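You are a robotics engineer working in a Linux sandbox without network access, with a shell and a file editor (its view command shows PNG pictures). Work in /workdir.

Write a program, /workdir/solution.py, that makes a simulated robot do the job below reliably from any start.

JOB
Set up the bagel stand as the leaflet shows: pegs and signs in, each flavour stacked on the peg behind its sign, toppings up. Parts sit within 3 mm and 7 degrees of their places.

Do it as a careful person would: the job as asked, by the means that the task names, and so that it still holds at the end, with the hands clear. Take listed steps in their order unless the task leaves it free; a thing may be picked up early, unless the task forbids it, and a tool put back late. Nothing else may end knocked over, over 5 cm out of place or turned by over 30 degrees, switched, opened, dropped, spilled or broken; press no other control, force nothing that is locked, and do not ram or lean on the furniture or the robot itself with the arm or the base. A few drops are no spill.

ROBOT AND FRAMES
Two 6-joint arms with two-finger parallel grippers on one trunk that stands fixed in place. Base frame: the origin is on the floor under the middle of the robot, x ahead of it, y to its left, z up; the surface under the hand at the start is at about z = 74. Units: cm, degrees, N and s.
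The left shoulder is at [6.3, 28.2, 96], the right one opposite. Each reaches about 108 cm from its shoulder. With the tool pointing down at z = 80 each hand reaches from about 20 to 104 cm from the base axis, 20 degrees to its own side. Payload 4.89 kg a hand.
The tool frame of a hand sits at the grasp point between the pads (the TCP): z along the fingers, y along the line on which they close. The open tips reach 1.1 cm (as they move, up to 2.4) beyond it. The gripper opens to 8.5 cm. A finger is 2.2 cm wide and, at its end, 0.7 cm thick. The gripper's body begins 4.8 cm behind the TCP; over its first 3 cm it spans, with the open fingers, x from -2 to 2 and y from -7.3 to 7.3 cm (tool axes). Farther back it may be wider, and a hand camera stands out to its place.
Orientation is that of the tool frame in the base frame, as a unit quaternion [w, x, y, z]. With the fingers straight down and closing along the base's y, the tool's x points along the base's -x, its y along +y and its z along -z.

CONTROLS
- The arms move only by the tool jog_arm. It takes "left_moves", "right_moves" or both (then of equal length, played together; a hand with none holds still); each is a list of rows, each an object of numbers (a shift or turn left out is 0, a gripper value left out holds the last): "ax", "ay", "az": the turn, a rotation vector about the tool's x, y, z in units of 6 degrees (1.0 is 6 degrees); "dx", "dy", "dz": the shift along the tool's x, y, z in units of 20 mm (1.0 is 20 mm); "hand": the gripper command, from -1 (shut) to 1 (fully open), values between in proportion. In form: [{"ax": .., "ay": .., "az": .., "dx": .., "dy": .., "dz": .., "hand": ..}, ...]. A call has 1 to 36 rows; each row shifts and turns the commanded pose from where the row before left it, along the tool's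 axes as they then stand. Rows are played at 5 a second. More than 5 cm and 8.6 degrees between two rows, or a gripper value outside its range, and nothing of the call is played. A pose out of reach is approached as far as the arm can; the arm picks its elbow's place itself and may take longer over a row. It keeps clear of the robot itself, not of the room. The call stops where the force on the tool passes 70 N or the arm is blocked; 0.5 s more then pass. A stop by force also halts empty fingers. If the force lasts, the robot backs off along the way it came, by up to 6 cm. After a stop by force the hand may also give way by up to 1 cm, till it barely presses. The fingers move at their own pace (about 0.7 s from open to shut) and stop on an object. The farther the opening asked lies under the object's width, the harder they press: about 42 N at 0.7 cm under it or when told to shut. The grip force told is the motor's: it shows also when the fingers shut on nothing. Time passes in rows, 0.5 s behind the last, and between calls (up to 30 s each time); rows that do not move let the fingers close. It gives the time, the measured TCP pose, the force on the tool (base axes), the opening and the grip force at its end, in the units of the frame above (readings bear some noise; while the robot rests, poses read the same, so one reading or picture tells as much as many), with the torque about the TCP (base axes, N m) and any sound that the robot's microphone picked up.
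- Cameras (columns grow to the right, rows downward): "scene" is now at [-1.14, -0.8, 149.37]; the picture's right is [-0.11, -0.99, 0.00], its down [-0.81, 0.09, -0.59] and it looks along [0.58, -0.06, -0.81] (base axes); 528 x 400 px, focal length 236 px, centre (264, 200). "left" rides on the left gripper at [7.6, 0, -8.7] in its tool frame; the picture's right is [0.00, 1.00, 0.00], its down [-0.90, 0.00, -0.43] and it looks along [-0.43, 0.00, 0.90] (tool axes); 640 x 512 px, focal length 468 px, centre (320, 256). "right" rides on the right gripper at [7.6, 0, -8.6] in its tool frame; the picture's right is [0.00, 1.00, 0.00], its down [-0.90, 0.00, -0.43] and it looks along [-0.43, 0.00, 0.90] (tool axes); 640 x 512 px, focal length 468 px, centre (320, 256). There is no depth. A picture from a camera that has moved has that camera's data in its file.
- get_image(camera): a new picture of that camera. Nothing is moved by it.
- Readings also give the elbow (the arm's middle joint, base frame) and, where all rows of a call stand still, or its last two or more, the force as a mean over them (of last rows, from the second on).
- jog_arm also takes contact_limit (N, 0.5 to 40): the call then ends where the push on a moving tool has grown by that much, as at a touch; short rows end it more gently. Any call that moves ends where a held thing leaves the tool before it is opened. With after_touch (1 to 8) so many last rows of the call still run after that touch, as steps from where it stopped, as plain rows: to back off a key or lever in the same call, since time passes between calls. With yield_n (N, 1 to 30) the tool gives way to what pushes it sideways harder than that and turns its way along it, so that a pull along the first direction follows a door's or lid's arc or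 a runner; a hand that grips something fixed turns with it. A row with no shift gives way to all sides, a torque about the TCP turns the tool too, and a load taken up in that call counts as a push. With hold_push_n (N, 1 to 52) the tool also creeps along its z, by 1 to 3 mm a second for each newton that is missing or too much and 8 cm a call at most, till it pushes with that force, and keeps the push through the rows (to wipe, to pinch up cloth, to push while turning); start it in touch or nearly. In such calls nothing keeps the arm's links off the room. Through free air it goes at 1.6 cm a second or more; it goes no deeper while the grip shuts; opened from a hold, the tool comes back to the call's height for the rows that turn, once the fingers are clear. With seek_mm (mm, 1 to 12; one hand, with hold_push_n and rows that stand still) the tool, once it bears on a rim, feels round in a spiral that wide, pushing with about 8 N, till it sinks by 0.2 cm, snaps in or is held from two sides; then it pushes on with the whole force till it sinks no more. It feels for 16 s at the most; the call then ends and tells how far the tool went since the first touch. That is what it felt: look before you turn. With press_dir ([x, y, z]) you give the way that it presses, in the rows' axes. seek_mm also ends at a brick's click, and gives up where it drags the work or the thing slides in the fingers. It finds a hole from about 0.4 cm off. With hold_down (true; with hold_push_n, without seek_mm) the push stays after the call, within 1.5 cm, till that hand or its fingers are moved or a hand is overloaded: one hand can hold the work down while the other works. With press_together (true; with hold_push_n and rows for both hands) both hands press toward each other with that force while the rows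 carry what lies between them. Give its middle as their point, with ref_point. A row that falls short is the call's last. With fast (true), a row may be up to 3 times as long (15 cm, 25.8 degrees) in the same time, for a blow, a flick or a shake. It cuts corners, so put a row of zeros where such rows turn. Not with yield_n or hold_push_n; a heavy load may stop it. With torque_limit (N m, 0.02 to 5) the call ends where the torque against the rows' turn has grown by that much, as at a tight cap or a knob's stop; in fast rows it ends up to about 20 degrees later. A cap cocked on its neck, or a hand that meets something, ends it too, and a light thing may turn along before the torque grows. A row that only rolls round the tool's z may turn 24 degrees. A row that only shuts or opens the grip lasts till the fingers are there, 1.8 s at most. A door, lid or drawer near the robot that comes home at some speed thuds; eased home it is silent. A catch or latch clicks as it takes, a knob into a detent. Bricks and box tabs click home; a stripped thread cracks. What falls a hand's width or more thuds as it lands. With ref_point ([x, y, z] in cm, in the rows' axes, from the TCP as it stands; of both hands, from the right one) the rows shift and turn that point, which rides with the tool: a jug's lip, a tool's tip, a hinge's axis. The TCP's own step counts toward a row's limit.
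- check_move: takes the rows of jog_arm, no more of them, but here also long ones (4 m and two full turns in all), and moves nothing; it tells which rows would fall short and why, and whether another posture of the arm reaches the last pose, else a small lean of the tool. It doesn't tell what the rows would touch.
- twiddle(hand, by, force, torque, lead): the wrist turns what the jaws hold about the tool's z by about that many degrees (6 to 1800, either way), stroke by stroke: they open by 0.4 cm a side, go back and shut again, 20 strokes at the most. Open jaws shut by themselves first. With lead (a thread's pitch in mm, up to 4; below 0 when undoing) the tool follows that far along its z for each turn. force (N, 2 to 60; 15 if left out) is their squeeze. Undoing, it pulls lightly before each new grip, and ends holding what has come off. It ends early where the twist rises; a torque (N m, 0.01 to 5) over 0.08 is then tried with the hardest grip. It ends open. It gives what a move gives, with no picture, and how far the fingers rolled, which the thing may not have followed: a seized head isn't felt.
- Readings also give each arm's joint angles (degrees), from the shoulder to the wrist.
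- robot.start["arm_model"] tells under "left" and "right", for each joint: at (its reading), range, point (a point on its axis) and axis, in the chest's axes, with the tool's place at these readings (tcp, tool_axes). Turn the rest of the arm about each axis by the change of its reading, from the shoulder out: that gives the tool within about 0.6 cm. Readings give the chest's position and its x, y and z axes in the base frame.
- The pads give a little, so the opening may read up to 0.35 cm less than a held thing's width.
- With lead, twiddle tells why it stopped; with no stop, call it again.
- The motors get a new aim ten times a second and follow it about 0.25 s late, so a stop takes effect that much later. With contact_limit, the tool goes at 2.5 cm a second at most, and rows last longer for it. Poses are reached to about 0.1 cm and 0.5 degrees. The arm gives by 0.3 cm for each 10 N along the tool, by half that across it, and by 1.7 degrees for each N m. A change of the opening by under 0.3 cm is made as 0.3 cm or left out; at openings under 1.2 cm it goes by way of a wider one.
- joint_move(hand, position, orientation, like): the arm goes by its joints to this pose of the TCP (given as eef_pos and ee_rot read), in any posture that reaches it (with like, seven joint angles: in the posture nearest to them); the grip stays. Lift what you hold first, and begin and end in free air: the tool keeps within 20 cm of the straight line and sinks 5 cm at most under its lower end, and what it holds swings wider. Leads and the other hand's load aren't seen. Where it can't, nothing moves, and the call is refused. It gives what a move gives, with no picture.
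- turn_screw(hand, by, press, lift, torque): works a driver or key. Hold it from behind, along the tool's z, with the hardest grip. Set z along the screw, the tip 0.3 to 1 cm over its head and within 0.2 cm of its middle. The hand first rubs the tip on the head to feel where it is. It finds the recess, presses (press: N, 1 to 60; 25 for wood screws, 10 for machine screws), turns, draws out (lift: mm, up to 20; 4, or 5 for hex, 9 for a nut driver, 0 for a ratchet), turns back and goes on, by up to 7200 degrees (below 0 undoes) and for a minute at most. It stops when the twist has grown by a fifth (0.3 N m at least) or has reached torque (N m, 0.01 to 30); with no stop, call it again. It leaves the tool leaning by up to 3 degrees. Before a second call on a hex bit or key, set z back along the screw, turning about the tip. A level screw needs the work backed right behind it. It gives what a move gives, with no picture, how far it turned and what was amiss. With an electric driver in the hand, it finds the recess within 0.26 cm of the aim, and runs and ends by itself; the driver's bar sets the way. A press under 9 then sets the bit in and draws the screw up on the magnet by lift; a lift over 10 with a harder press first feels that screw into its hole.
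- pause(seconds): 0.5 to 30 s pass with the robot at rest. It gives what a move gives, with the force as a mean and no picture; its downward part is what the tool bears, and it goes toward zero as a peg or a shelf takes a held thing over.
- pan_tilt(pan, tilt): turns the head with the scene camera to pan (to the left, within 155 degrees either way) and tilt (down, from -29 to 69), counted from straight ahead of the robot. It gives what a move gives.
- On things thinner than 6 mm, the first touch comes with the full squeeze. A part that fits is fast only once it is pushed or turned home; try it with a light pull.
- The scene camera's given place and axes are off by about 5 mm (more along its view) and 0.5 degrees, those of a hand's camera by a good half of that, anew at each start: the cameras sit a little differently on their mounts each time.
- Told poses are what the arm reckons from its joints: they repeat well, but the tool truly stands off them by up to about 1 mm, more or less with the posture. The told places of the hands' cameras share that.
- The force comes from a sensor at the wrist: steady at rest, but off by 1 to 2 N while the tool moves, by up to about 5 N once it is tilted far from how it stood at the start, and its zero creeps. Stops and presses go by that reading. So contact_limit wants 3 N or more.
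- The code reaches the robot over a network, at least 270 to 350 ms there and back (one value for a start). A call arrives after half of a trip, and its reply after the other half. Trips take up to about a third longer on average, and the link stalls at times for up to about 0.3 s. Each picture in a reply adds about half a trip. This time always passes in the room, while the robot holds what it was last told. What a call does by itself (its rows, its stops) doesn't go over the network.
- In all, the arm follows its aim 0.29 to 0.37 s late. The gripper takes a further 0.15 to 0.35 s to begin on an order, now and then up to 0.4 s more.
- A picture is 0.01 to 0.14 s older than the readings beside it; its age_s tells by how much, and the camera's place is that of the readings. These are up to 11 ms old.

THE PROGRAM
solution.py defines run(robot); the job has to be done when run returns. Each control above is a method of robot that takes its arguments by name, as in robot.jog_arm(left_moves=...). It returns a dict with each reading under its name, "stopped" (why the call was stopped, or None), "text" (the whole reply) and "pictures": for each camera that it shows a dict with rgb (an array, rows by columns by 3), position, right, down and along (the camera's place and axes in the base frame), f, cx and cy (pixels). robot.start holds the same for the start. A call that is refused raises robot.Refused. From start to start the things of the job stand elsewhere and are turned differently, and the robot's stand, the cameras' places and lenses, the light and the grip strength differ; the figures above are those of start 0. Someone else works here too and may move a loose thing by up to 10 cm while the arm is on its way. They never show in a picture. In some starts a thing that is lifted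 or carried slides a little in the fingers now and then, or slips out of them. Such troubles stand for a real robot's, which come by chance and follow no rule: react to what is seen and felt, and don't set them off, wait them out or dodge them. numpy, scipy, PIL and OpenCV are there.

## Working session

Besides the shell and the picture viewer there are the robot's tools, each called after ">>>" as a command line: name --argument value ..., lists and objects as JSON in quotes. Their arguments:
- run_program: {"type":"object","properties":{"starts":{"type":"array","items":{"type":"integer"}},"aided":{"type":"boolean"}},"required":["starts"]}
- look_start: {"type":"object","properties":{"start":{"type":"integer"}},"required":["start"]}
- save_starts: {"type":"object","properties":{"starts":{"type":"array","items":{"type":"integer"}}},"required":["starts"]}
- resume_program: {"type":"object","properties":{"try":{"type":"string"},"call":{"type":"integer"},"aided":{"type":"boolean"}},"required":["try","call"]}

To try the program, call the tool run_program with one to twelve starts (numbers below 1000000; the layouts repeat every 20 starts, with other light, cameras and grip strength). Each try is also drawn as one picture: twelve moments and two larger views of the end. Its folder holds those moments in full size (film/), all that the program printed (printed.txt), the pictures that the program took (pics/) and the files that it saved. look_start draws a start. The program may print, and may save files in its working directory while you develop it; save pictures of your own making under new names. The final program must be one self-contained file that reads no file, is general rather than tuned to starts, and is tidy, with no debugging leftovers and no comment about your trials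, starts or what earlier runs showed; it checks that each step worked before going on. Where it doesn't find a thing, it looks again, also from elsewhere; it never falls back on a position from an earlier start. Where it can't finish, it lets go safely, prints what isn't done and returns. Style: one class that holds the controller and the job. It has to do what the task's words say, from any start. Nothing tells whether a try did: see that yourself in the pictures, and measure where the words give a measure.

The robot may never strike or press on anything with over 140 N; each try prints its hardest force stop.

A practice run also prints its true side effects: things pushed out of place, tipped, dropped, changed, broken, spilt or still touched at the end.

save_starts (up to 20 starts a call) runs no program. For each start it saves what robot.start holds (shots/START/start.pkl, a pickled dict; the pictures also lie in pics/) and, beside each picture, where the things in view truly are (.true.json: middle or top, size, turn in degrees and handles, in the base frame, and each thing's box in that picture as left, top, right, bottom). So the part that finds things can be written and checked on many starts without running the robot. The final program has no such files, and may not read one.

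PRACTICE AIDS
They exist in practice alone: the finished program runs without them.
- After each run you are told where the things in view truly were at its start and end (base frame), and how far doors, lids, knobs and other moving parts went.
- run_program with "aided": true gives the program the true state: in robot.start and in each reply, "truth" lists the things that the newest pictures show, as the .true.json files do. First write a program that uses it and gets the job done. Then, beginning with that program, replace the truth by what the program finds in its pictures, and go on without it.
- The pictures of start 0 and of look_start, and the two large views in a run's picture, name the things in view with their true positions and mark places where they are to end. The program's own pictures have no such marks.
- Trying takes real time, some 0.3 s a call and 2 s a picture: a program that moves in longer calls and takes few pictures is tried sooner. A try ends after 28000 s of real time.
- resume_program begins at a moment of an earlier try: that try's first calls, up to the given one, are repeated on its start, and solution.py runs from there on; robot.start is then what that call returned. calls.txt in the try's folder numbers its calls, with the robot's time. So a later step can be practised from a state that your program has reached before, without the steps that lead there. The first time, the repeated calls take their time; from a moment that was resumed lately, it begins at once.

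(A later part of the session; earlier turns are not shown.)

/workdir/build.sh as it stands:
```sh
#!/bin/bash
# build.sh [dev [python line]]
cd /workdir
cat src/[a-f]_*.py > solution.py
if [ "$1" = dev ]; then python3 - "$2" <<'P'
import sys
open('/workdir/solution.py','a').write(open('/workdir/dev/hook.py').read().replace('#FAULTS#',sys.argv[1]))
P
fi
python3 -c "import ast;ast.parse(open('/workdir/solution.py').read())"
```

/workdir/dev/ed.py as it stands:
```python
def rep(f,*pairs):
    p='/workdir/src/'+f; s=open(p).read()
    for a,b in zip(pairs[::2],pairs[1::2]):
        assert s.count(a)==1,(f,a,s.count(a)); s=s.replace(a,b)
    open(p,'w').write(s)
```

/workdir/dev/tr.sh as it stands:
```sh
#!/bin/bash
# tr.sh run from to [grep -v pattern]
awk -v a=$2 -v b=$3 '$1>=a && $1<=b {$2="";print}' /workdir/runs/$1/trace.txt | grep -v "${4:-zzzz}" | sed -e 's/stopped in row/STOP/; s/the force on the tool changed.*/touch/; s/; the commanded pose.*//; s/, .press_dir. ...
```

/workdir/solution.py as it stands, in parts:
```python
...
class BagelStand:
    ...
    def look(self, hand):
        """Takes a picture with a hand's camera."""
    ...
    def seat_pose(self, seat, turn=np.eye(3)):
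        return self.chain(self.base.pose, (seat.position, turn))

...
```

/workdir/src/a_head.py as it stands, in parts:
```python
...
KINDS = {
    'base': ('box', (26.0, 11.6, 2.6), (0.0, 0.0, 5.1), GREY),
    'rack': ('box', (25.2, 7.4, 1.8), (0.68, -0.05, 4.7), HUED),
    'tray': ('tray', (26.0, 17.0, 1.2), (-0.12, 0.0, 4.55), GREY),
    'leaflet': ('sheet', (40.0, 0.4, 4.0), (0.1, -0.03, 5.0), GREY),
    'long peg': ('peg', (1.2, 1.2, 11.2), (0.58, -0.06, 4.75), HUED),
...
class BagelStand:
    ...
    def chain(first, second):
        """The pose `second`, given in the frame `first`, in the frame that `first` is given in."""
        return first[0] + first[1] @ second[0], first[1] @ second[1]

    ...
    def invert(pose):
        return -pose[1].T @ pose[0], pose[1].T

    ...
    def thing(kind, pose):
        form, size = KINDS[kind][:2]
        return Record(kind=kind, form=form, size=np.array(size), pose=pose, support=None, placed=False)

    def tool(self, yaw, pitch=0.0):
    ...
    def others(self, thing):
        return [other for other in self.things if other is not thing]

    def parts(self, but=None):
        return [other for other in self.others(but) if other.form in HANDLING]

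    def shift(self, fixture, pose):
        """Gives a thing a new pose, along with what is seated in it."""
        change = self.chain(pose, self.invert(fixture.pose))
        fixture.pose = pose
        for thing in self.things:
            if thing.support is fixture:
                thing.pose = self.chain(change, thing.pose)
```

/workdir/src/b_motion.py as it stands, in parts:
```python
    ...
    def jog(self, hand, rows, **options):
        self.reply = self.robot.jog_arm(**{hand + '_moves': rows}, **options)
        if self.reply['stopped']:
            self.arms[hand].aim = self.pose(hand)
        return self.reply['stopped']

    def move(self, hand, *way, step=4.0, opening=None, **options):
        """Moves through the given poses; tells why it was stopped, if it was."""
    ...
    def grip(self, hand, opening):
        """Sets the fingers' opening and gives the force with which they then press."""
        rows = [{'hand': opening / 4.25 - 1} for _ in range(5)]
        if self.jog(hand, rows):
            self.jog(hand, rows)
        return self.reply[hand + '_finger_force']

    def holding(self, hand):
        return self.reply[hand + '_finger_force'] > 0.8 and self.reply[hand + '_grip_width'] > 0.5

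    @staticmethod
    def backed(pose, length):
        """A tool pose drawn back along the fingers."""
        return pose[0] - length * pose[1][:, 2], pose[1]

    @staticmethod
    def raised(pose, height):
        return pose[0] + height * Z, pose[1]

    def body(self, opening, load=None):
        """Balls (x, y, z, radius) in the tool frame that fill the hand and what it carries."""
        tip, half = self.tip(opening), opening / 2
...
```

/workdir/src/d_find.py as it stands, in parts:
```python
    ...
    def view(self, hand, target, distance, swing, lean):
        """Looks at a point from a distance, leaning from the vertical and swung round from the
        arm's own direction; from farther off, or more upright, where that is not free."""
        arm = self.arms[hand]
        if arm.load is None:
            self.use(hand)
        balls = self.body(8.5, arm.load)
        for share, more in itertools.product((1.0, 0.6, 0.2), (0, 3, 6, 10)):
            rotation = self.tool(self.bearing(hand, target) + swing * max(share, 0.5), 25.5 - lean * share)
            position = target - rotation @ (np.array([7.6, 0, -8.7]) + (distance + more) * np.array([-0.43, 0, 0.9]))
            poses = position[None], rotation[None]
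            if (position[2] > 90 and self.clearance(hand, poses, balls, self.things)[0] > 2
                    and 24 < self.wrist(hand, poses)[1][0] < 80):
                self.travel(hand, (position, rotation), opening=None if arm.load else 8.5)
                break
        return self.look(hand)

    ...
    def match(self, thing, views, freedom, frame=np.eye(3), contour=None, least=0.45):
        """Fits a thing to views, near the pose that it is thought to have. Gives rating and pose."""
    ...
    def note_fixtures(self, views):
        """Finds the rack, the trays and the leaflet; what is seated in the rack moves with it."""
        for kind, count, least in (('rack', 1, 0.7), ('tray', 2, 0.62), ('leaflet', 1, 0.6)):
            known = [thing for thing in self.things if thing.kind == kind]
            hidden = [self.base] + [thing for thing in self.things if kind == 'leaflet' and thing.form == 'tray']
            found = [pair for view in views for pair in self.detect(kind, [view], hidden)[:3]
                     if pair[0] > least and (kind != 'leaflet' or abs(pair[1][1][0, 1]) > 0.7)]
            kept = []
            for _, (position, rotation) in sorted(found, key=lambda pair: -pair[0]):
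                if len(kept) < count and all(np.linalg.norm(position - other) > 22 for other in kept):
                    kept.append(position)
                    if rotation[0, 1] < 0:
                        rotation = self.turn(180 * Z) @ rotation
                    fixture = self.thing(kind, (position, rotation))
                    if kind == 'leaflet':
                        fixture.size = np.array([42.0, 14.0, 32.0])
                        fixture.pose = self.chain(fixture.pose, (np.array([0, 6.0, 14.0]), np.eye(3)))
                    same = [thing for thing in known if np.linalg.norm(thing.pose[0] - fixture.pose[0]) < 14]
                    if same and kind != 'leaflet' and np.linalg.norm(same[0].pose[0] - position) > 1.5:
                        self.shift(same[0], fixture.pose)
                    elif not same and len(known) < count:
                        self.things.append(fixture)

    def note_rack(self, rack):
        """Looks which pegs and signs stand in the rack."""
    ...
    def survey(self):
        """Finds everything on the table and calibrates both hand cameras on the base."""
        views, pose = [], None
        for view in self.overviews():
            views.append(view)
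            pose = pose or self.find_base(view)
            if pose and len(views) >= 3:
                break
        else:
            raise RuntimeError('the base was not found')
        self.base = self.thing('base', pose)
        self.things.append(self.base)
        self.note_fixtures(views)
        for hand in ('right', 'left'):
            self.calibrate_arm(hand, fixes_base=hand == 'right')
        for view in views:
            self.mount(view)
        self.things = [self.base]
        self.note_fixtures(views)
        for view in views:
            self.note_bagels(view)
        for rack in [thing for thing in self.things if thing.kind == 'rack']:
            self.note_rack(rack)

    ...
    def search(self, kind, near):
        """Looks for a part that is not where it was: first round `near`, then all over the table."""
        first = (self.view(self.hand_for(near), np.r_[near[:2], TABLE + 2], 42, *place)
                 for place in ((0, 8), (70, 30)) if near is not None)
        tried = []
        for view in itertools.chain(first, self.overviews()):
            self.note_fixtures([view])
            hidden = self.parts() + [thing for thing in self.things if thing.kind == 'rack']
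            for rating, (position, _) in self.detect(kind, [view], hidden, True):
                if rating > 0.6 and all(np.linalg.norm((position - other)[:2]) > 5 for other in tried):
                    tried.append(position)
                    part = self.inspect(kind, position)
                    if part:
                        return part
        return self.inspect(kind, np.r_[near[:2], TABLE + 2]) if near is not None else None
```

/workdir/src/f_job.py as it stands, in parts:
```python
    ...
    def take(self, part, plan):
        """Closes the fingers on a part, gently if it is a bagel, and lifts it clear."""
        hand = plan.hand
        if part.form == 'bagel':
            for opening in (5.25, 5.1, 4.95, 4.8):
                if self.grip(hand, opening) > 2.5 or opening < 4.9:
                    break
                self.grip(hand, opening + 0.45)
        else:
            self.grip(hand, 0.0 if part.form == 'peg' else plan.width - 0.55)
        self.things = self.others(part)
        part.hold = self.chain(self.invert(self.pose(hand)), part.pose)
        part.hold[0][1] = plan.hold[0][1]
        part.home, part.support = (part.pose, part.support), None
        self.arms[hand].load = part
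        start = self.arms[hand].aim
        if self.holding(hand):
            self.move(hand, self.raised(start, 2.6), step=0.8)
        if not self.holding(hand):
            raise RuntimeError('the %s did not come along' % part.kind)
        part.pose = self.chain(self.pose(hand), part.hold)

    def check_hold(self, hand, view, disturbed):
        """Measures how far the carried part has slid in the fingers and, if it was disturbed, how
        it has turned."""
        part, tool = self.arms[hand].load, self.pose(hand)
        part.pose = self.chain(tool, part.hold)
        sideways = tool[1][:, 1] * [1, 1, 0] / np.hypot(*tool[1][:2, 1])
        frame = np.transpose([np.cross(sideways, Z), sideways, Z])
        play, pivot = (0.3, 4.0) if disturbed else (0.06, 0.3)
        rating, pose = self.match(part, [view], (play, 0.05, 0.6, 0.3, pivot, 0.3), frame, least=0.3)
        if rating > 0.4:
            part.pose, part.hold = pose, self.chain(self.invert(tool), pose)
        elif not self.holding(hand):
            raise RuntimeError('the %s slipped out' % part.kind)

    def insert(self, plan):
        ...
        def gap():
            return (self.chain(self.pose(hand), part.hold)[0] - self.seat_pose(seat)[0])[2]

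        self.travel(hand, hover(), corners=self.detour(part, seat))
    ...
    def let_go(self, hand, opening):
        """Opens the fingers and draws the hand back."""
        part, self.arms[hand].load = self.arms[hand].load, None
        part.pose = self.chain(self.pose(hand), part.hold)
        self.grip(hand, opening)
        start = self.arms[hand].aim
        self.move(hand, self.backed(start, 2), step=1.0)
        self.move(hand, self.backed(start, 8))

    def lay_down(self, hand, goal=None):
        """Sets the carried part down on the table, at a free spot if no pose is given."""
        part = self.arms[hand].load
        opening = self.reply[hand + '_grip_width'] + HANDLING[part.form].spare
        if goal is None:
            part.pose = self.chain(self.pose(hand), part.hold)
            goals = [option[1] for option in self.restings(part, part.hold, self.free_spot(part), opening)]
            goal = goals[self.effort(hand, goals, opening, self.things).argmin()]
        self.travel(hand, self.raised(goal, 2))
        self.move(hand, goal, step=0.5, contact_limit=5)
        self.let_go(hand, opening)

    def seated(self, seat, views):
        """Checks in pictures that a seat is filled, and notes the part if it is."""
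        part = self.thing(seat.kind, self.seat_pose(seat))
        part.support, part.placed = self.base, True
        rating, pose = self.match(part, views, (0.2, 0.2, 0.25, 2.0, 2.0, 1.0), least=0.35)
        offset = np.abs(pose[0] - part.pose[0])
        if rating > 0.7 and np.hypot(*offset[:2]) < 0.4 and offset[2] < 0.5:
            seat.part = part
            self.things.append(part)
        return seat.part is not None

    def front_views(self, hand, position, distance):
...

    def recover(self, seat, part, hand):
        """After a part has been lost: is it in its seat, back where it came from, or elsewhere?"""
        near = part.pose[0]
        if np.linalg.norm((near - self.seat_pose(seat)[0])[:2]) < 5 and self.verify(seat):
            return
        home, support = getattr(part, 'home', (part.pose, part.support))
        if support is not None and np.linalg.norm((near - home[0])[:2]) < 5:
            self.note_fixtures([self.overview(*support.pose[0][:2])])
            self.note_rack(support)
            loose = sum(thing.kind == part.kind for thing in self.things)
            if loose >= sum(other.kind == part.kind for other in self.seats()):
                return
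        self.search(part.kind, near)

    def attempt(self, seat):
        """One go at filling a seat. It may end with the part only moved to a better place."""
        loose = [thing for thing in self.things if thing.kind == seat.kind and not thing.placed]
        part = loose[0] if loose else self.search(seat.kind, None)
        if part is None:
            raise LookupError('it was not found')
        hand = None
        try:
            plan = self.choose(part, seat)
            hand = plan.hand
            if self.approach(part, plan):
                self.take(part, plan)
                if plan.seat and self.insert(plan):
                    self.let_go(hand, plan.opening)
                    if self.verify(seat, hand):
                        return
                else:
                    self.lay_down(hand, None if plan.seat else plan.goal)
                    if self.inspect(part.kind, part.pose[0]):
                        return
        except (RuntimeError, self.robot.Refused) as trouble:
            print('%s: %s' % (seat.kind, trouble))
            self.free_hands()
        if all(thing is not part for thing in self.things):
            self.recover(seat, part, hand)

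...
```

```bash
cd /workdir/dev; python3 - <<'P'
from ed import rep
rep('a_head.py',
"""        return Record(kind=kind, form=form, size=np.array(size), pose=pose, support=None, placed=False)
""","""        return Record(kind=kind, form=form, size=np.array(size), pose=pose, support=None, placed=False, home=None)
""")
rep('b_motion.py',
"""        self.reply = self.robot.jog_arm(**{hand + '_moves': rows}, **options)
        if self.reply['stopped']:
            self.arms[hand].aim = self.pose(hand)
""","""        arm = self.arms[hand]
        self.reply = self.robot.jog_arm(**{hand + '_moves': rows}, **options)
        if arm.load:
            arm.load.pose = self.chain(self.pose(hand), arm.load.hold)
        if self.reply['stopped']:
            arm.aim = self.pose(hand)
""",
'''        """Sets the fingers' opening and gives the force with which they then press."""
        rows = [{'hand': opening / 4.25 - 1} for _ in range(5)]
        if self.jog(hand, rows):
            self.jog(hand, rows)
        return self.reply[hand + '_finger_force']

    def holding(self, hand):
        return self.reply[hand + '_finger_force'] > 0.8 and self.reply[hand + '_grip_width'] > 0.5
''','''        rows = [{'hand': opening / 4.25 - 1} for _ in range(5)]
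        if self.jog(hand, rows):
            self.jog(hand, rows)

    def squeeze(self, hand):
        """The force with which the fingers press; a light one is the mean of three readings."""
        forces = [self.reply[hand + '_finger_force']]
        while len(forces) < 3 and forces[0] < 1.6:
            self.reply = self.robot.pause(seconds=0.5)
            forces.append(self.reply[hand + '_finger_force'])
        return np.mean(forces)

    def holding(self, hand):
        """Whether a hand has its load. A bagel is held so lightly that it may take a look to tell."""
        load = self.arms[hand].load
        if self.reply[hand + '_finger_force'] > 0.35 or self.squeeze(hand) > 0.25:
            return self.reply[hand + '_grip_width'] > 0.5
        return load.form == 'bagel' and self.match(load, [self.look(hand)], (0.25, 0.25, 0.25, 0, 0, 0))[0] > 0.6
''')
rep('f_job.py',
'''        """Closes the fingers on a part, gently if it is a bagel, and lifts it clear."""
        hand = plan.hand
        if part.form == 'bagel':
            for opening in (5.25, 5.1, 4.95, 4.8):
                if self.grip(hand, opening) > 2.5 or opening < 4.9:
                    break
                self.grip(hand, opening + 0.45)
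''','''        """Closes the fingers on a part and lifts it clear. On a bagel they close only till they
        touch; as they cannot make small steps, they open again before each try."""
        hand = plan.hand
        if part.form == 'bagel':
            for opening in np.arange(5.45, 4.75, -0.08):
                self.grip(hand, opening)
                if self.squeeze(hand) > 0.55 or opening < 4.85:
                    break
                self.grip(hand, opening + 0.45)
''',
'''        start = self.arms[hand].aim
        if self.holding(hand):
            self.move(hand, self.raised(start, 2.6), step=0.8)
        if not self.holding(hand):
            raise RuntimeError('the %s did not come along' % part.kind)
        part.pose = self.chain(self.pose(hand), part.hold)
''','''        if self.holding(hand):
            self.move(hand, self.raised(self.arms[hand].aim, 2.6), step=0.8)
        if not self.holding(hand):
            raise RuntimeError('the %s did not come along' % part.kind)
''',
'''        part, tool = self.arms[hand].load, self.pose(hand)
        part.pose = self.chain(tool, part.hold)
''','''        part, tool = self.arms[hand].load, self.pose(hand)
''',
'''            return (self.chain(self.pose(hand), part.hold)[0] - self.seat_pose(seat)[0])[2]
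''','''            return part.pose[0][2] - self.seat_pose(seat)[0][2]
''',
'''        part, self.arms[hand].load = self.arms[hand].load, None
        part.pose = self.chain(self.pose(hand), part.hold)
''','''        self.arms[hand].load = None
''',
'''            part.pose = self.chain(self.pose(hand), part.hold)
            goals = [''','''            goals = [''',
'''    def seated(self, seat, views):
        """Checks in pictures that a seat is filled, and notes the part if it is."""
        part = self.thing(seat.kind, self.seat_pose(seat))
        part.support, part.placed = self.base, True
        rating, pose = self.match(part, views, (0.2, 0.2, 0.25, 2.0, 2.0, 1.0), least=0.35)
        offset = np.abs(pose[0] - part.pose[0])
        if rating > 0.7 and np.hypot(*offset[:2]) < 0.4 and offset[2] < 0.5:
            seat.part = part
            self.things.append(part)
        return seat.part is not None
''','''    def accept(self, seat, part):
        """Counts a seat as filled if a part sits in it, the right way up."""
        offset, turn = self.chain(self.invert(self.seat_pose(seat)), part.pose)
        upright = abs(turn[2, 2]) if part.form == 'peg' else turn[2, 2]
        if np.hypot(*offset[:2]) < 0.4 and abs(offset[2]) < 0.5 and upright > 0.99:
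            part.pose, part.support, part.placed = self.seat_pose(seat), self.base, True
            self.things, seat.part = self.others(part) + [part], part
        return seat.part is not None

    def seated(self, seat, views):
        """Checks in pictures that a seat is filled."""
        part = self.thing(seat.kind, self.seat_pose(seat))
        part.support = self.base
        rating, part.pose = self.match(part, views, (0.2, 0.2, 0.25, 2.0, 2.0, 1.0), least=0.35)
        return rating > 0.65 and self.accept(seat, part)
''',
'''    def recover(self, seat, part, hand):''','''    def recover(self, seat, part):''',
'''getattr(part, 'home', (part.pose, part.support))''','''part.home or (part.pose, part.support)''',
'''        loose = [thing for thing in self.things if thing.kind == seat.kind and not thing.placed]
        part = loose[0] if loose else self.search(seat.kind, None)
        if part is None:
            raise LookupError('it was not found')
        hand = None
        try:
''','''        part = self.locate(seat.kind)
        if self.accept(seat, part):
            return
        try:
''',
'''self.recover(seat, part, hand)''','''self.recover(seat, part)''',
'''    def attempt(self, seat):
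''','''    def locate(self, kind):
        """A loose part of a kind: a known one, else one in the rack, else one from anywhere."""
        if not self.loose(kind) and KINDS[kind][0] != 'bagel':
            for rack in self.loose('rack'):
                self.note_rack(rack)
        part = self.loose(kind)[0] if self.loose(kind) else self.search(kind, None)
        if part is None:
            raise LookupError('it was not found')
        return part

    def attempt(self, seat):
''')
rep('a_head.py',
'''    def shift(self, fixture, pose):''','''    def loose(self, kind):
        return [thing for thing in self.things if thing.kind == kind and not thing.placed]

    def shift(self, fixture, pose):''')
rep('d_find.py',
'''        for rack in [thing for thing in self.things if thing.kind == 'rack']:
''','''        for rack in self.loose('rack'):
''',
'''            hidden = self.parts() + [thing for thing in self.things if thing.kind == 'rack']
''','''            hidden = self.parts() + self.loose('rack')
''',
'''            known = [thing for thing in self.things if thing.kind == kind]
            hidden = [self.base] + [thing for thing in self.things if kind == 'leaflet' and thing.form == 'tray']
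''','''            known = self.loose(kind)
            hidden = [self.base] + (self.loose('tray') if kind == 'leaflet' else [])
''')
P
cd ..; ./build.sh dev; grep -n "self.grip(" solution.py
```

```text
1114:                self.grip(hand, opening)
1117:                self.grip(hand, opening + 0.45)
1119:            self.grip(hand, 0.0 if part.form == 'peg' else plan.width - 0.55)
1189:        self.grip(hand, opening)
```

>>> run_program --starts '[14,17,18,19]' --aided true

```text
start 14: the program ran to its end; ended at 886 s after 398 calls; force stops 0; side effects: none; picture: runs/024_start14/film.png
truly, at the start (base frame, cm): marble stand base middle [49.7, -6.2, 75.3], turned 141.0 degrees; short peg middle [73.4, -6.5, 79.2], turned -77.0 degrees; flax sign middle [71.1, -16.3, 76.9], turned -77.0 degrees; flax bagel middle [81.0, 20.5, 75.4], turned -76.0 degrees; flax bagel middle [66.4, 24.9, 75.4], turned -6.0 degrees; flax bagel middle [70.9, -34.0, 75.4], turned 30.0 degrees; long peg middle [75.4, -15.3, 80.2], turned -77.0 degrees; sesame sign middle [67.1, 1.3, 76.9], turned -77.0 degrees; sesame bagel middle [64.2, 16.2, 75.4], turned -51.0 degrees; sesame bagel middle [74.8, 27.2, 75.4], turned 19.0 degrees; sesame bagel middle [62.7, -31.1, 75.4], turned 55.0 degrees; sesame bagel middle [55.9, -37.0, 75.4], turned 125.0 degrees; short peg middle [71.4, 2.2, 79.2], turned -77.0 degrees; beetroot sign middle [69.1, -7.5, 76.9], turned -77.0 degrees; beetroot bagel middle [72.6, 18.5, 75.4], turned -26.0 degrees; beetroot bagel middle [54.5, -28.1, 75.4], turned 10.0 degrees
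truly, at the end (base frame, cm): marble stand base middle [49.7, -6.2, 75.3], turned 141.0 degrees; short peg middle [41.6, -2.2, 79.6], turned -72.0 degrees; flax sign middle [59.3, -8.3, 77.3], turned 140.0 degrees; flax bagel middle [55.2, -13.2, 79.6], turned -81.0 degrees; flax bagel middle [55.1, -13.3, 77.6], turned 1.0 degrees; flax bagel middle [55.2, -13.3, 81.6], turned 25.0 degrees; long peg middle [48.5, -7.7, 80.6], turned -80.0 degrees; sesame sign middle [52.5, -2.8, 77.3], turned 141.0 degrees; sesame bagel middle [48.5, -7.8, 79.6], turned -71.0 degrees; sesame bagel middle [48.5, -7.6, 77.6], turned 18.0 degrees; sesame bagel middle [48.4, -7.7, 83.6], turned 50.0 degrees; sesame bagel middle [48.4, -7.8, 81.6], turned 120.0 degrees; short peg middle [55.3, -13.3, 79.6], turned -80.0 degrees; beetroot sign middle [45.7, 2.8, 77.3], turned 141.0 degrees; beetroot bagel middle [41.7, -2.1, 77.6], turned -19.0 degrees; beetroot bagel middle [41.6, -2.1, 79.6], turned 65.0 degrees
The bagel stand is set up.
clock 886 cpu 22 calls 398 pics 113 attempts 16

start 17: the program ran to its end; ended at 903 s after 465 calls; force stops 0; side effects: none; picture: runs/024_start17/film.png
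truly, at the start (base frame, cm): marble stand base middle [42.7, 1.4, 75.3], turned -142.0 degrees; short peg middle [69.0, 2.4, 79.2], turned -86.0 degrees; flax sign middle [65.2, -6.8, 76.9], turned -86.0 degrees; flax bagel middle [70.7, 22.5, 75.4], turned -87.0 degrees; flax bagel middle [57.2, 29.8, 75.4], turned -17.0 degrees; flax bagel middle [69.4, -21.5, 75.4], turned 70.0 degrees; long peg middle [69.6, -6.5, 80.2], turned -86.0 degrees; sesame sign middle [63.9, 11.1, 76.9], turned -86.0 degrees; sesame bagel middle [53.3, 21.7, 75.4], turned -62.0 degrees; sesame bagel middle [65.9, 30.3, 75.4], turned 8.0 degrees; sesame bagel middle [61.2, -24.6, 75.4], turned 95.0 degrees; sesame bagel middle [59.8, -33.4, 75.4], turned 165.0 degrees; short peg middle [68.3, 11.4, 79.2], turned -86.0 degrees; beetroot sign middle [64.6, 2.1, 76.9], turned -86.0 degrees; beetroot bagel middle [62.0, 22.2, 75.4], turned -37.0 degrees; beetroot bagel middle [53.1, -27.5, 75.4], turned 50.0 degrees
truly, at the end (base frame, cm): marble stand base middle [42.7, 1.4, 75.3], turned -142.0 degrees; short peg middle [37.0, -5.6, 79.6], turned -88.0 degrees; flax sign middle [47.0, 10.2, 77.3], turned 37.0 degrees; flax bagel middle [50.8, 5.1, 77.6], turned -25.0 degrees; flax bagel middle [50.9, 5.1, 79.6], turned -16.0 degrees; flax bagel middle [50.9, 5.1, 81.6], turned 66.0 degrees; long peg middle [43.9, -0.2, 80.6], turned -82.0 degrees; sesame sign middle [40.0, 4.9, 77.3], turned -142.0 degrees; sesame bagel middle [43.9, -0.2, 77.6], turned -59.0 degrees; sesame bagel middle [44.0, -0.2, 79.6], turned -3.0 degrees; sesame bagel middle [43.9, -0.3, 83.6], turned 121.0 degrees; sesame bagel middle [43.9, -0.2, 81.6], turned -150.0 degrees; short peg middle [50.9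, 5.1, 79.6], turned -91.0 degrees; beetroot sign middle [32.9, -0.5, 77.3], turned -142.0 degrees; beetroot bagel middle [36.9, -5.6, 77.6], turned -52.0 degrees; beetroot bagel middle [37.0, -5.5, 79.6], turned 55.0 degrees
flax sign: the flax sign slipped out
The bagel stand is set up.
clock 903 cpu 29 calls 465 pics 135 attempts 19

start 18: the program ran to its end; ended at 526 s after 263 calls; force stops 0; side effects: none; picture: runs/024_start18/film.png
truly, at the start (base frame, cm): marble stand base middle [50.6, -8.3, 75.3], turned 178.0 degrees; short peg middle [79.8, -3.3, 79.2], turned -90.0 degrees; flax sign middle [75.4, -12.4, 76.9], turned -90.0 degrees; flax bagel middle [71.6, 23.6, 75.4], turned -77.0 degrees; flax bagel middle [57.1, 28.3, 75.4], turned -7.0 degrees; flax bagel middle [70.9, -25.9, 75.4], turned 52.0 degrees; long peg middle [79.8, -12.3, 80.2], turned -90.0 degrees; sesame sign middle [75.3, 5.6, 76.9], turned -90.0 degrees; sesame bagel middle [54.7, 19.6, 75.4], turned -52.0 degrees; sesame bagel middle [65.5, 30.4, 75.4], turned 18.0 degrees; sesame bagel middle [62.2, -26.4, 75.4], turned 77.0 degrees; sesame bagel middle [58.1, -34.4, 75.4], turned 147.0 degrees; short peg middle [79.7, 5.7, 79.2], turned -90.0 degrees; beetroot sign middle [75.4, -3.4, 76.9], turned -90.0 degrees; beetroot bagel middle [63.2, 21.7, 75.4], turned -27.0 degrees; beetroot bagel middle [53.5, -26.6, 75.4], turned 32.0 degrees
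truly, at the end (base frame, cm): marble stand base middle [50.6, -8.3, 75.3], turned 178.0 degrees; short peg middle [79.8, -3.3, 79.2], turned -90.0 degrees; flax sign middle [59.6, -4.3, 77.3], turned 177.0 degrees; flax bagel middle [71.6, 23.6, 75.4], turned -77.0 degrees; flax bagel middle [57.1, 28.3, 75.4], turned -7.0 degrees; flax bagel middle [70.9, -25.9, 75.4], turned 52.0 degrees; long peg middle [50.5, -10.4, 80.6], turned -93.0 degrees; sesame sign middle [50.8, -3.9, 77.3], turned 177.0 degrees; sesame bagel middle [50.5, -10.4, 77.6], turned -48.0 degrees; sesame bagel middle [50.6, -10.3, 79.6], turned 24.0 degrees; sesame bagel middle [50.5, -10.3, 83.6], turned 74.0 degrees; sesame bagel middle [50.5, -10.4, 81.6], turned -164.0 degrees; short peg middle [75.0, 19.0, 74.6], turned -71.0 degrees; beetroot sign middle [42.0, -3.6, 77.3], turned 178.0 degrees; beetroot bagel middle [63.2, 21.7, 75.4], turned -27.0 degrees; beetroot bagel middle [53.5, -26.6, 75.4], turned 32.0 degrees
short peg: the short peg slipped out
short peg: there is no way to take the short peg
short peg: there is no way to take the short peg
short peg: there is no way to take the short peg
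short peg: there is no way to take the short peg
short peg: there is no way to take the short peg
short peg: there is no way to take the short peg
short peg: there is no way to take the short peg
short peg: there is no way to take the short peg
short peg: there is no way to take the short peg
short peg: there is no way to take the short peg
short peg: there is no way to take the short peg
short peg: there is no way to take the short peg
short peg: there is no way to take the short peg
short peg: there is no way to take the short peg
short peg: there is no way to take the short peg
short peg: there is no way to take the short peg
short peg: there is no way to take the short peg
short peg: there is no way to take the short peg
short peg: there is no way to take the short peg
short peg: there is no way to take the short peg
short peg: there is no way to take the short peg
short peg: there is no way to take the short peg
short peg: there is no way to take the short peg
short peg: there is no way to take the short peg
short peg: there is no way to take the short peg
short peg: there is no way to take the short peg
short peg: there is no way to take the short peg
short peg: there is no way to take the short peg
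short peg: there is no way to take the short peg
short peg: there is no way to take the short peg
short peg: there is no way to take the short peg
short peg: there is no way to take the short peg
short peg: there is no way to take the short peg
short peg: there is no way to take the short peg
short peg: there is no way to take the short peg
Not in place: short peg, short peg, flax bagel, flax bagel, flax bagel, beetroot bagel, beetroot bagel, beetroot bagel
clock 526 cpu 27 calls 263 pics 86 attempts 45

start 19: the program ran to its end; ended at 849 s after 432 calls; force stops 0; side effects: none; picture: runs/024_start19/film.png
truly, at the start (base frame, cm): marble stand base middle [48.9, -4.6, 75.3], turned -104.0 degrees; short peg middle [66.7, -6.8, 79.2], turned -93.0 degrees; flax sign middle [61.8, -15.5, 76.9], turned -93.0 degrees; flax bagel middle [71.5, 18.0, 75.4], turned -92.0 degrees; flax bagel middle [58.7, 26.4, 75.4], turned -22.0 degrees; flax bagel middle [70.4, -32.3, 75.4], turned 36.0 degrees; long peg middle [66.2, -15.8, 80.2], turned -93.0 degrees; sesame sign middle [62.9, 2.5, 76.9], turned -93.0 degrees; sesame bagel middle [54.1, 18.7, 75.4], turned -67.0 degrees; sesame bagel middle [67.4, 26.2, 75.4], turned 3.0 degrees; sesame bagel middle [61.9, -30.3, 75.4], turned 61.0 degrees; sesame bagel middle [55.8, -36.8, 75.4], turned 131.0 degrees; short peg middle [67.3, 2.2, 79.2], turned -93.0 degrees; beetroot sign middle [62.3, -6.5, 76.9], turned -93.0 degrees; beetroot bagel middle [62.8, 18.5, 75.4], turned -42.0 degrees; beetroot bagel middle [53.5, -28.1, 75.4], turned 16.0 degrees
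truly, at the end (base frame, cm): marble stand base middle [48.9, -4.6, 75.3], turned -104.0 degrees; short peg middle [48.8, -13.7, 79.6], turned -94.0 degrees; flax sign middle [46.8, 4.9, 77.3], turned -104.0 degrees; flax bagel middle [53.0, 3.4, 79.6], turned -136.0 degrees; flax bagel middle [53.0, 3.4, 77.6], turned -21.0 degrees; flax bagel middle [53.0, 3.4, 81.6], turned 36.0 degrees; long peg middle [50.9, -5.2, 80.6], turned -94.0 degrees; sesame sign middle [44.6, -3.5, 77.3], turned -104.0 degrees; sesame bagel middle [50.8, -5.2, 77.6], turned -52.0 degrees; sesame bagel middle [50.9, -5.1, 79.6], turned -3.0 degrees; sesame bagel middle [50.9, -5.2, 83.6], turned 57.0 degrees; sesame bagel middle [50.8, -5.1, 81.6], turned 126.0 degrees; short peg middle [53.0, 3.4, 79.6], turned -94.0 degrees; beetroot sign middle [42.6, -12.2, 77.3], turned -104.0 degrees; beetroot bagel middle [48.7, -13.6, 77.6], turned -36.0 degrees; beetroot bagel middle [48.8, -13.6, 79.6], turned 14.0 degrees
The bagel stand is set up.
clock 849 cpu 22 calls 432 pics 115 attempts 16
```

```bash
cd /workdir; python3 dev/sum.py 024 | cut -c1-400; W=200 dev/tr.sh 024_start18 40 110 | head -90; ls runs/024_start18 runs/024_start18/film
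```

```text
== 024_start14 398 The bagel stand is set up. | 398 clock 886 cpu 22 calls 398 pics 113 attempts 16
   min ated-bag:0.84 ated-peg:0.97 ated-sig:0.97 base-bas:0.12 hold-bag:0.58 hold-peg:0.96 hold-sig:0.78 oach-bag:0.77 oach-peg:0.66 oach-sig:1.00 seeks ['85'] maxgrip 2.5
   base moved [0. 0. 0.] b00:18 b01:12 b02:8 b10:17 b11:7 b12:6 b13:7 b20:15 b21:12 p0:2 p1:8 p2:2 s0:2 s1:4 s2:8
== 024_start17 362 flax sign: the flax sign slipped out | 465 The bagel stand is set up. | 465 clock 903 cpu 29 calls 465 pics 135 attempts 19
   min ated-bag:0.81 ated-peg:0.98 ated-sig:0.98 base-bas:0.16 hold-bag:0.52 hold-peg:0.97 hold-sig:0.99 oach-bag:0.75 oach-peg:0.51 oach-sig:0.86 seeks [] maxgrip 2.3
   base moved [0. 0. 0.] b00:16 b01:15 b02:15 b10:4 b11:7 b12:4 b13:13 b20:10 b21:9 p0:15 p1:4 p2:1 s0:11 s1:3 s2:16
== 024_start18 44 short peg: the short peg slipped out | 63 short peg: there is no way to take the short peg | 63 short peg: there is no way to take the short peg | 63 short peg: there is no way to take the short peg | 63 short peg: there is no way to take the short peg | 63 short peg: there is no way to take the short peg | 63 short peg: there is no way to take the short peg | 63 short peg: there
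   min ated-bag:0.88 ated-peg:0.97 ated-sig:0.92 base-bas:0.57 hold-bag:0.62 hold-peg:0.99 hold-sig:0.99 oach-bag:0.13 oach-peg:0.76 oach-sig:0.98 seeks [] maxgrip 1.3
   base moved [0. 0. 0.] b10:11 b11:7 b12:11 b13:3 p1:11 s0:10 s1:5 s2:4
== 024_start19 432 The bagel stand is set up. | 432 clock 849 cpu 22 calls 432 pics 115 attempts 16
   min ated-bag:0.64 ated-peg:0.88 ated-sig:0.97 base-bas:0.04 hold-bag:0.51 hold-peg:0.96 hold-sig:0.94 oach-bag:0.71 oach-peg:0.68 oach-sig:0.97 seeks [] maxgrip 2.3
   base moved [0. 0. 0.] b00:6 b01:6 b02:6 b10:12 b11:6 b12:4 b13:13 b20:3 b21:9 p0:6 p1:13 p2:12 s0:11 s1:5 s2:16
40  jog r 11 [79.64 5.61 81.82] w 3.0 0.0 F [-0.6 -0.7 0.4] {'contact_limit': 5}
41  look 17 right approach
41  match short peg approach 0.76 moved [-0.02 0.01 -0. ] [-0. -0. 0.] err [-0.17 -0.07 -0. ] tilt 0
42  jog r 5 [79.63 5.61 81.83] w 1.18 38.9 F [-0.8 -0.6 0.2]
43  jog r 4 [79.7 5.63 84.4 ] w 1.18 38.6 F [-0.4 -1.3 -0.4]
44  jog r 19 [77.85 4.79 88.44] w 0.0 31.1 F [-0.1 -0.5 0.6] STOP 4 (right hand): the held thing left the tool
44  PRINT short peg: the short peg slipped out
45  jog r 5 [77.87 4.8 88.43] w 2.66 0.0 F [-0.1 -1. 0.2]
46  jog r 2 [77.36 4.71 90.39] w 2.66 0.0 F [ 0.1 -1.1 -0.5]
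47  jog r 2 [75.9 4.15 96.08] w 2.66 0.0 F [ 0. -1. -0.5]
48  look 18 right view<overview<recover
48  detect rack [18] 0.89 [77.5 -3.1 74.9] 0.65 [77.5 -7.4 74.9] 0.59 [68.5 5.6 74.9]
48  detect tray [18] 0.37 [98. 9.6 74.6] 0.30 [62.1 25.8 74.6] 0.30 [65.4 31.3 74.6]
48  detect leaflet [18] 0.96 [85.5 -2.6 76. ] 0.72 [85.6 -5.2 76. ] 0.72 [85.7 -9.2 76. ]
49  jog r 6 [70.17 -3.72 98.6 ] w 8.51 0.1 F [ 0.2 -0.3 -0.4]
50  look 19 right view<note_rack<recover
51  jog r 7 [67.23 -8.67 96.69] w 8.51 0.1 F [ 0. -0.3 0.5]
52  look 20 right view<note_rack<recover
53  jog r 16 [ 41.95 -49.93 105.85] w 8.51 0.1 F [ 0.4 -0.3 -0.3]
54  look 21 left view<search<recover
54  detect rack [21] 0.40 [58.8 9.3 74.9] 0.38 [67.7 23.6 74.9] 0.37 [48.1 11.9 74.9]
54  detect tray [21] 0.94 [62.4 25. 74.6] 0.59 [59.1 19.6 74.6] 0.53 [68.1 21.7 74.6]
54  detect leaflet [21] 0.88 [41.9 65. 76. ] 0.88 [45.5 65. 76. ] 0.79 [60.3 65. 76. ]
54  detect short peg [21]
55  jog l 19 [ 69.91 -5.22 103.73] w 8.51 0.0 F [-0.4 0.7 0.3]
56  look 22 left view<search<recover
56  detect rack [22] 0.95 [77.9 -3.7 74.9] 0.60 [78. -9.2 74.9] 0.57 [ 77.6 -18.3 74.9]
56  detect tray [22] 0.78 [62.2 26. 74.6] 0.59 [63.5 30.9 74.6] 0.50 [51.4 23.4 74.6]
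56  detect leaflet [22] 0.96 [85.5 -2.9 76. ] 0.76 [ 85.6 -10.7 76. ] 0.70 [ 85.7 -14.2 76. ]
56  detect short peg [22] 1.00 [74.1 15.9 78.5] 1.00 [74.3 16.7 77.5] 1.00 [74.6 17.8 76.2]
57  jog l 23 [74.2 23. 94.07] w 8.51 0.1 F [0.3 0.2 0.4]
58  look 23 left view<inspect<search
59  jog l 14 [67.97 17.01 94.35] w 8.51 0.0 F [0.8 0.5 0. ]
60  look 24 left view<inspect<search
61  look 25 left view<inspect<search
62  jog l 14 [71.58 9.27 94. ] w 8.51 0.0 F [-0.5 -0.3 0.3]
63  look 26 left view<inspect<search
63  detect short peg [23, 24, 25, 26] 0.97 [75. 18.9 74.7] 0.97 [75. 18.9 74.6] 0.97 [75. 18.9 74.7]
63  match short peg inspect 0.95 moved [ 0. -0. -0.01] [ 0. -0.1 0. ] err [ 0.03 -0.09 0.05] tilt 90
63  match short peg inspect 0.95 moved [-0. 0. 0.] [-0. 0. -0.] err [ 0.03 -0.09 0.05] tilt 90
63  match short peg level 0.95 moved [ 0.02 -0.01 0. ] [ 0. -0. 0.1] err [ 0.05 -0.1 0. ] tilt 90
63  inspect short peg [74.08 15.88 78.51] -> (array([75.05, 18.9 , 74.6 ]), array([ 0.21, -0.98, 0. ]), 'err [ 0.05 -0.1 0. ] tilt 90')
63  ATTEMPT short peg [-8.8 2. 4.3]
63  PRINT short peg: there is no way to take the short peg
63  ATTEMPT short peg [-8.8 2. 4.3]
63  PRINT short peg: there is no way to take the short peg
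63  ATTEMPT short peg [-8.8 2. 4.3]
63  PRINT short peg: there is no way to take the short peg
63  ATTEMPT short peg [-8.8 2. 4.3]
63  PRINT short peg: there is no way to take the short peg
63  ATTEMPT short peg [-8.8 2. 4.3]
63  PRINT short peg: there is no way to take the short peg
63  ATTEMPT short peg [-8.8 2. 4.3]
63  PRINT short peg: there is no way to take the short peg
63  ATTEMPT short peg [-8.8 2. 4.3]
63  PRINT short peg: there is no way to take the short peg
63  ATTEMPT short peg [-8.8 2. 4.3]
63  PRINT short peg: there is no way to take the short peg
63  ATTEMPT long peg [0. 2. 5.3]
64  plan left 3.82 seat [ 79.88 -12.37 83.75 -7.25 -13.13 0. -28.9 ] [ 50.61 -10.37 84.15 -7.97 -12.71 0. -32.08]
65  jog l 17 [ 77.34 -10.96 94.56] w 3.0 0.2 F [1. 0.4 0.5]
66  look 27 left approach
66  match long peg approach 0.96 moved [-0.08 0.03 -0. ] [ 0. -0. -0.] err [-0.06 -0.01 0. ] tilt 0
67  jog l 3 [ 78.57 -11.67 88.8 ] w 3.0 0.1 F [0.9 0. 0.5]
68  look 28 left approach
68  match long peg approach 0.92 moved [0.02 0.02 0. ] [-0. 0. -0.] err [-0.04 0.01 0. ] tilt 0
69  jog l 11 [ 79.81 -12.33 83.67] w 3.0 0.0 F [ 1. -0.1 0.3] {'contact_limit': 5}
70  look 29 left approach
70  match long peg approach 0.91 moved [ 0.09 -0.07 0. ] [-0. 0. -0.] err [ 0.05 -0.06 0. ] tilt 0
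71  jog l 5 [ 79.82 -12.32 83.7 ] w 1.18 38.9 F [ 0.9 -0.1 0.9]
72  jog l 4 [ 79.79 -12.35 86.32] w 1.18 38.9 F [ 1. 0.2 -0.3]
73  jog l 21 [ 50.56 -10.29 86.51] w 1.18 38.5 F [ 0.5 -0.3 0.3]
74  look 30 left insert
74  match long peg check_hold 0.99 moved [ 0.01 0.02 -0.05] [0. 0. 0.] err [ 0. -0.02 -0.04] tilt 0
74  match base check_base 1.00 moved [ 0.02 0. -0. ] [-0. 0. -0.1] err [ 0.04 -0.03 -0. ] tilt 0
75  jog l 1 [ 50.53 -10.39 86.6 ] w 1.18 38.8 F [ 0.8 0.2 -0.1]
76  jog l 9 [ 50.49 -10.32 84.1 ] w 1.18 38.8 F [ 1.6 -0.1 2.3] {'contact_limit': 16}
77  jog l 5 [ 50.48 -10.31 83.98] w 3.03 0.1 F [1.2 0.1 0.3]
78  jog l 3 [ 50.05 -10.07 85.95] w 3.03 0.2 F [ 1.5 -0.1 -0.1]
79  jog l 2 [48.75 -9.16 91.73] w 3.03 0.1 F [ 1.7 -0.3 0.1]
80  look 31 left verify
81  jog l 16 [54.56 -5.03 94.1 ] w 8.51 0.0 F [0.1 0.4 0.3]
82  look 32 left view<front_views<verify
82  match base check_base 0.97 moved [-0.01 -0.02 0. ] [-0. 0. 0.1] err [ 0.04 -0.06 0. ] tilt 0
82  match long peg seated 0.97 moved [-0.01 -0.02 -0.05] [-0.2 -0.2 0. ] err [ 0.05 0.02 -0.05] tilt 0
82  ATTEMPT short peg [8.8 2. 4.3]
82  PRINT short peg: there is no way to take the short peg
82  ATTEMPT short peg [8.8 2. 4.3]
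82  PRINT short peg: there is no way to take the short peg
82  ATTEMPT short peg [8.8 2. 4.3]
runs/024_start18:
calls.txt
film
film.png
log.pkl
pics
printed.txt
solution.py
trace.txt

runs/024_start18/film:
00_0s.png
01_32s.png
02_65s.png
03_86s.png
04_110s.png
05_145s.png
06_185s.png
07_238s.png
08_298s.png
09_354s.png
10_441s.png
11_526s.png
```

View /workdir/runs/024_start18/film.png

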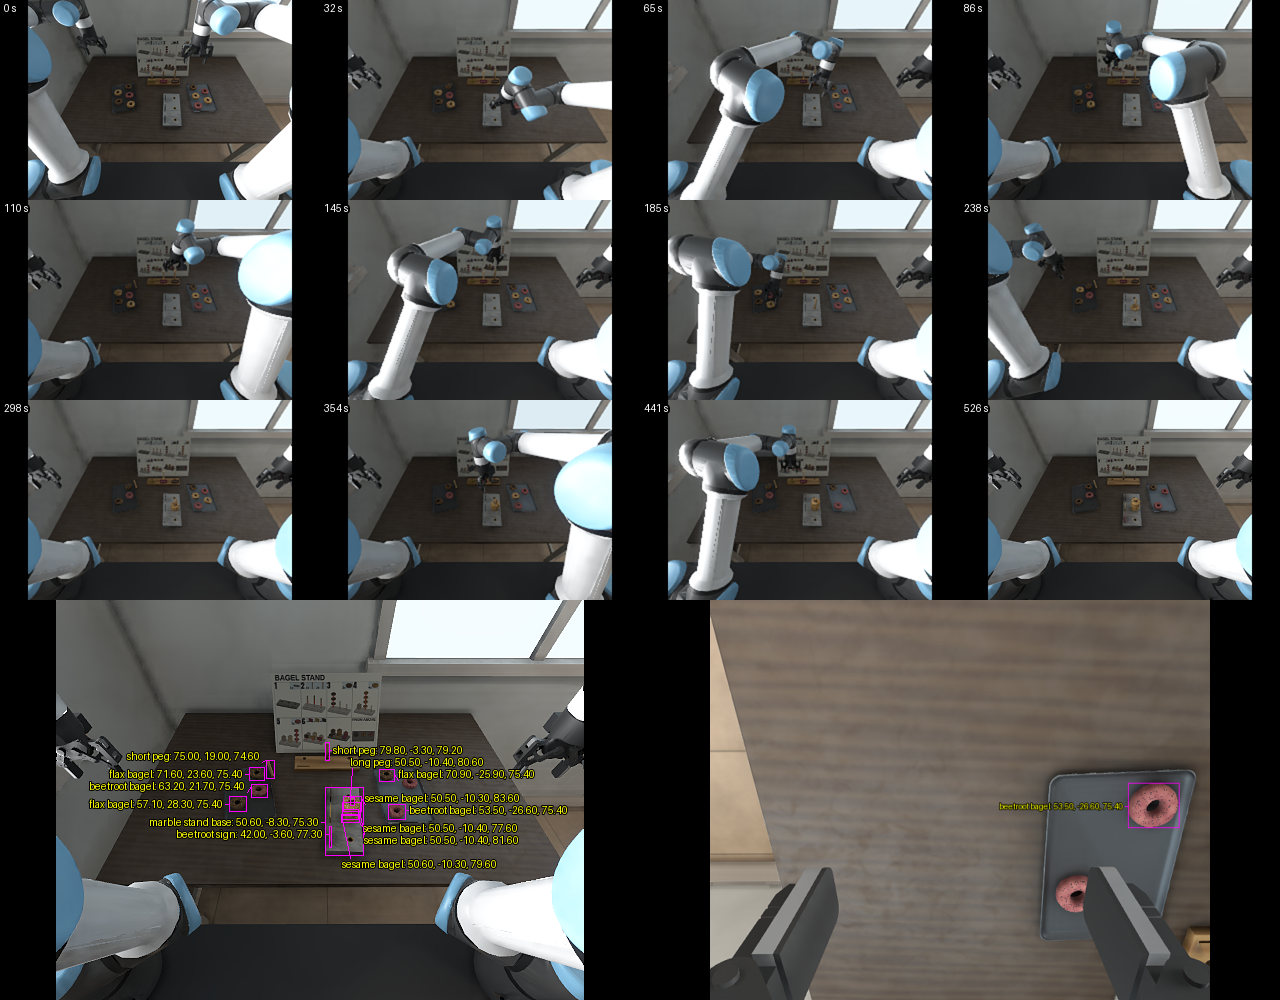

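```bash
cd /workdir/dev; python3 rp.py 1 024_start18:23,24,25,26; cat rp.py reg.py | head -70; grep "thing tray\|thing rack" ../runs/024_start18/trace.txt
```

```text
from vt import *
import glob,copy
from PIL import Image
class Run:
    def __init__(s,name):
        s.d=f'/workdir/runs/{name}'; s.name=name; s.log=pickle.load(open(s.d+'/log.pkl','rb'))
        s.files=sorted((f for f in glob.glob(s.d+'/pics/*.png') if not os.path.basename(f).startswith('000_')),key=lambda f:int(os.path.basename(f).split('_')[0]))
        s.start=s.log[0]['last']; s.S=BagelStand(s)
    def get_image(s,camera): return {'pictures':{camera:s.pic}}
    def V(s,i,state=None):
        e=s.log[i]; s.pic=dict(e['pic'],rgb=np.array(Image.open(s.files[e['k']-1]).convert('RGB'))); S=s.S; S.reply=e['last']
        if state is not False: S.arms,S.things,S.base=copy.deepcopy(s.log[i if state is None else state]['state'])
        v=S.look(e['h']); v.rgb=s.pic['rgb']; v.truth=e['truth']; v.i=i; return v
    def tagged(s,tag): return [i for i,e in enumerate(s.log) if e['tag'].startswith(tag)]
def runs(*pats): return [Run(os.path.basename(d)) for p in pats for d in sorted(glob.glob(f'/workdir/runs/{p}*')) if os.path.exists(d+'/trace.txt')]
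def true(v,kind,p):
    c=[t for t in v.truth or [] if t['name'].endswith(kind)]
    return min(c,key=lambda t:np.linalg.norm(p-t['centre'])) if c else None
if __name__=='__main__':
    ims=[]
    for a in sys.argv[2:]:
        r,idx=a.split(':'); R=Run(r)
        for i in map(int,idx.split(',')):
            v=R.V(i); S=R.S; it=[(t.kind,t.pose) for t in S.parts()]
            for h,a in S.arms.items():
                if a.load: it.append((a.load.kind,S.chain(S.pose(h),a.load.hold)))
            ims.append(draw(S,v,it if os.environ.get('D','1')=='1' else []))
    sheet(ims,float(sys.argv[1]))
# replay of approach looks: cached cases
from rp import *
import re
def cases(pats,what):
    for R in runs(*pats):
        T=open(R.d+'/trace.txt').read().split('\n'); i=None; done=set()
        for l in T:
            m=re.search(r'  look (\d+)',l)
            if m: i=int(m[1])
            m=re.search(r'match (.*) %s (\d\.\d\d)'%what,l)
            if m and i not in done: done.add(i); yield R,i,m[1],float(m[2])
  34   80.4 thing rack [77.68 -3.55 74.9 ] -88.8 
  34   80.4 thing tray [62.42 25.3  74.6 ] -165.4 
  34   80.4 thing tray [ 62.45 -30.18  74.6 ] -177.1 
```

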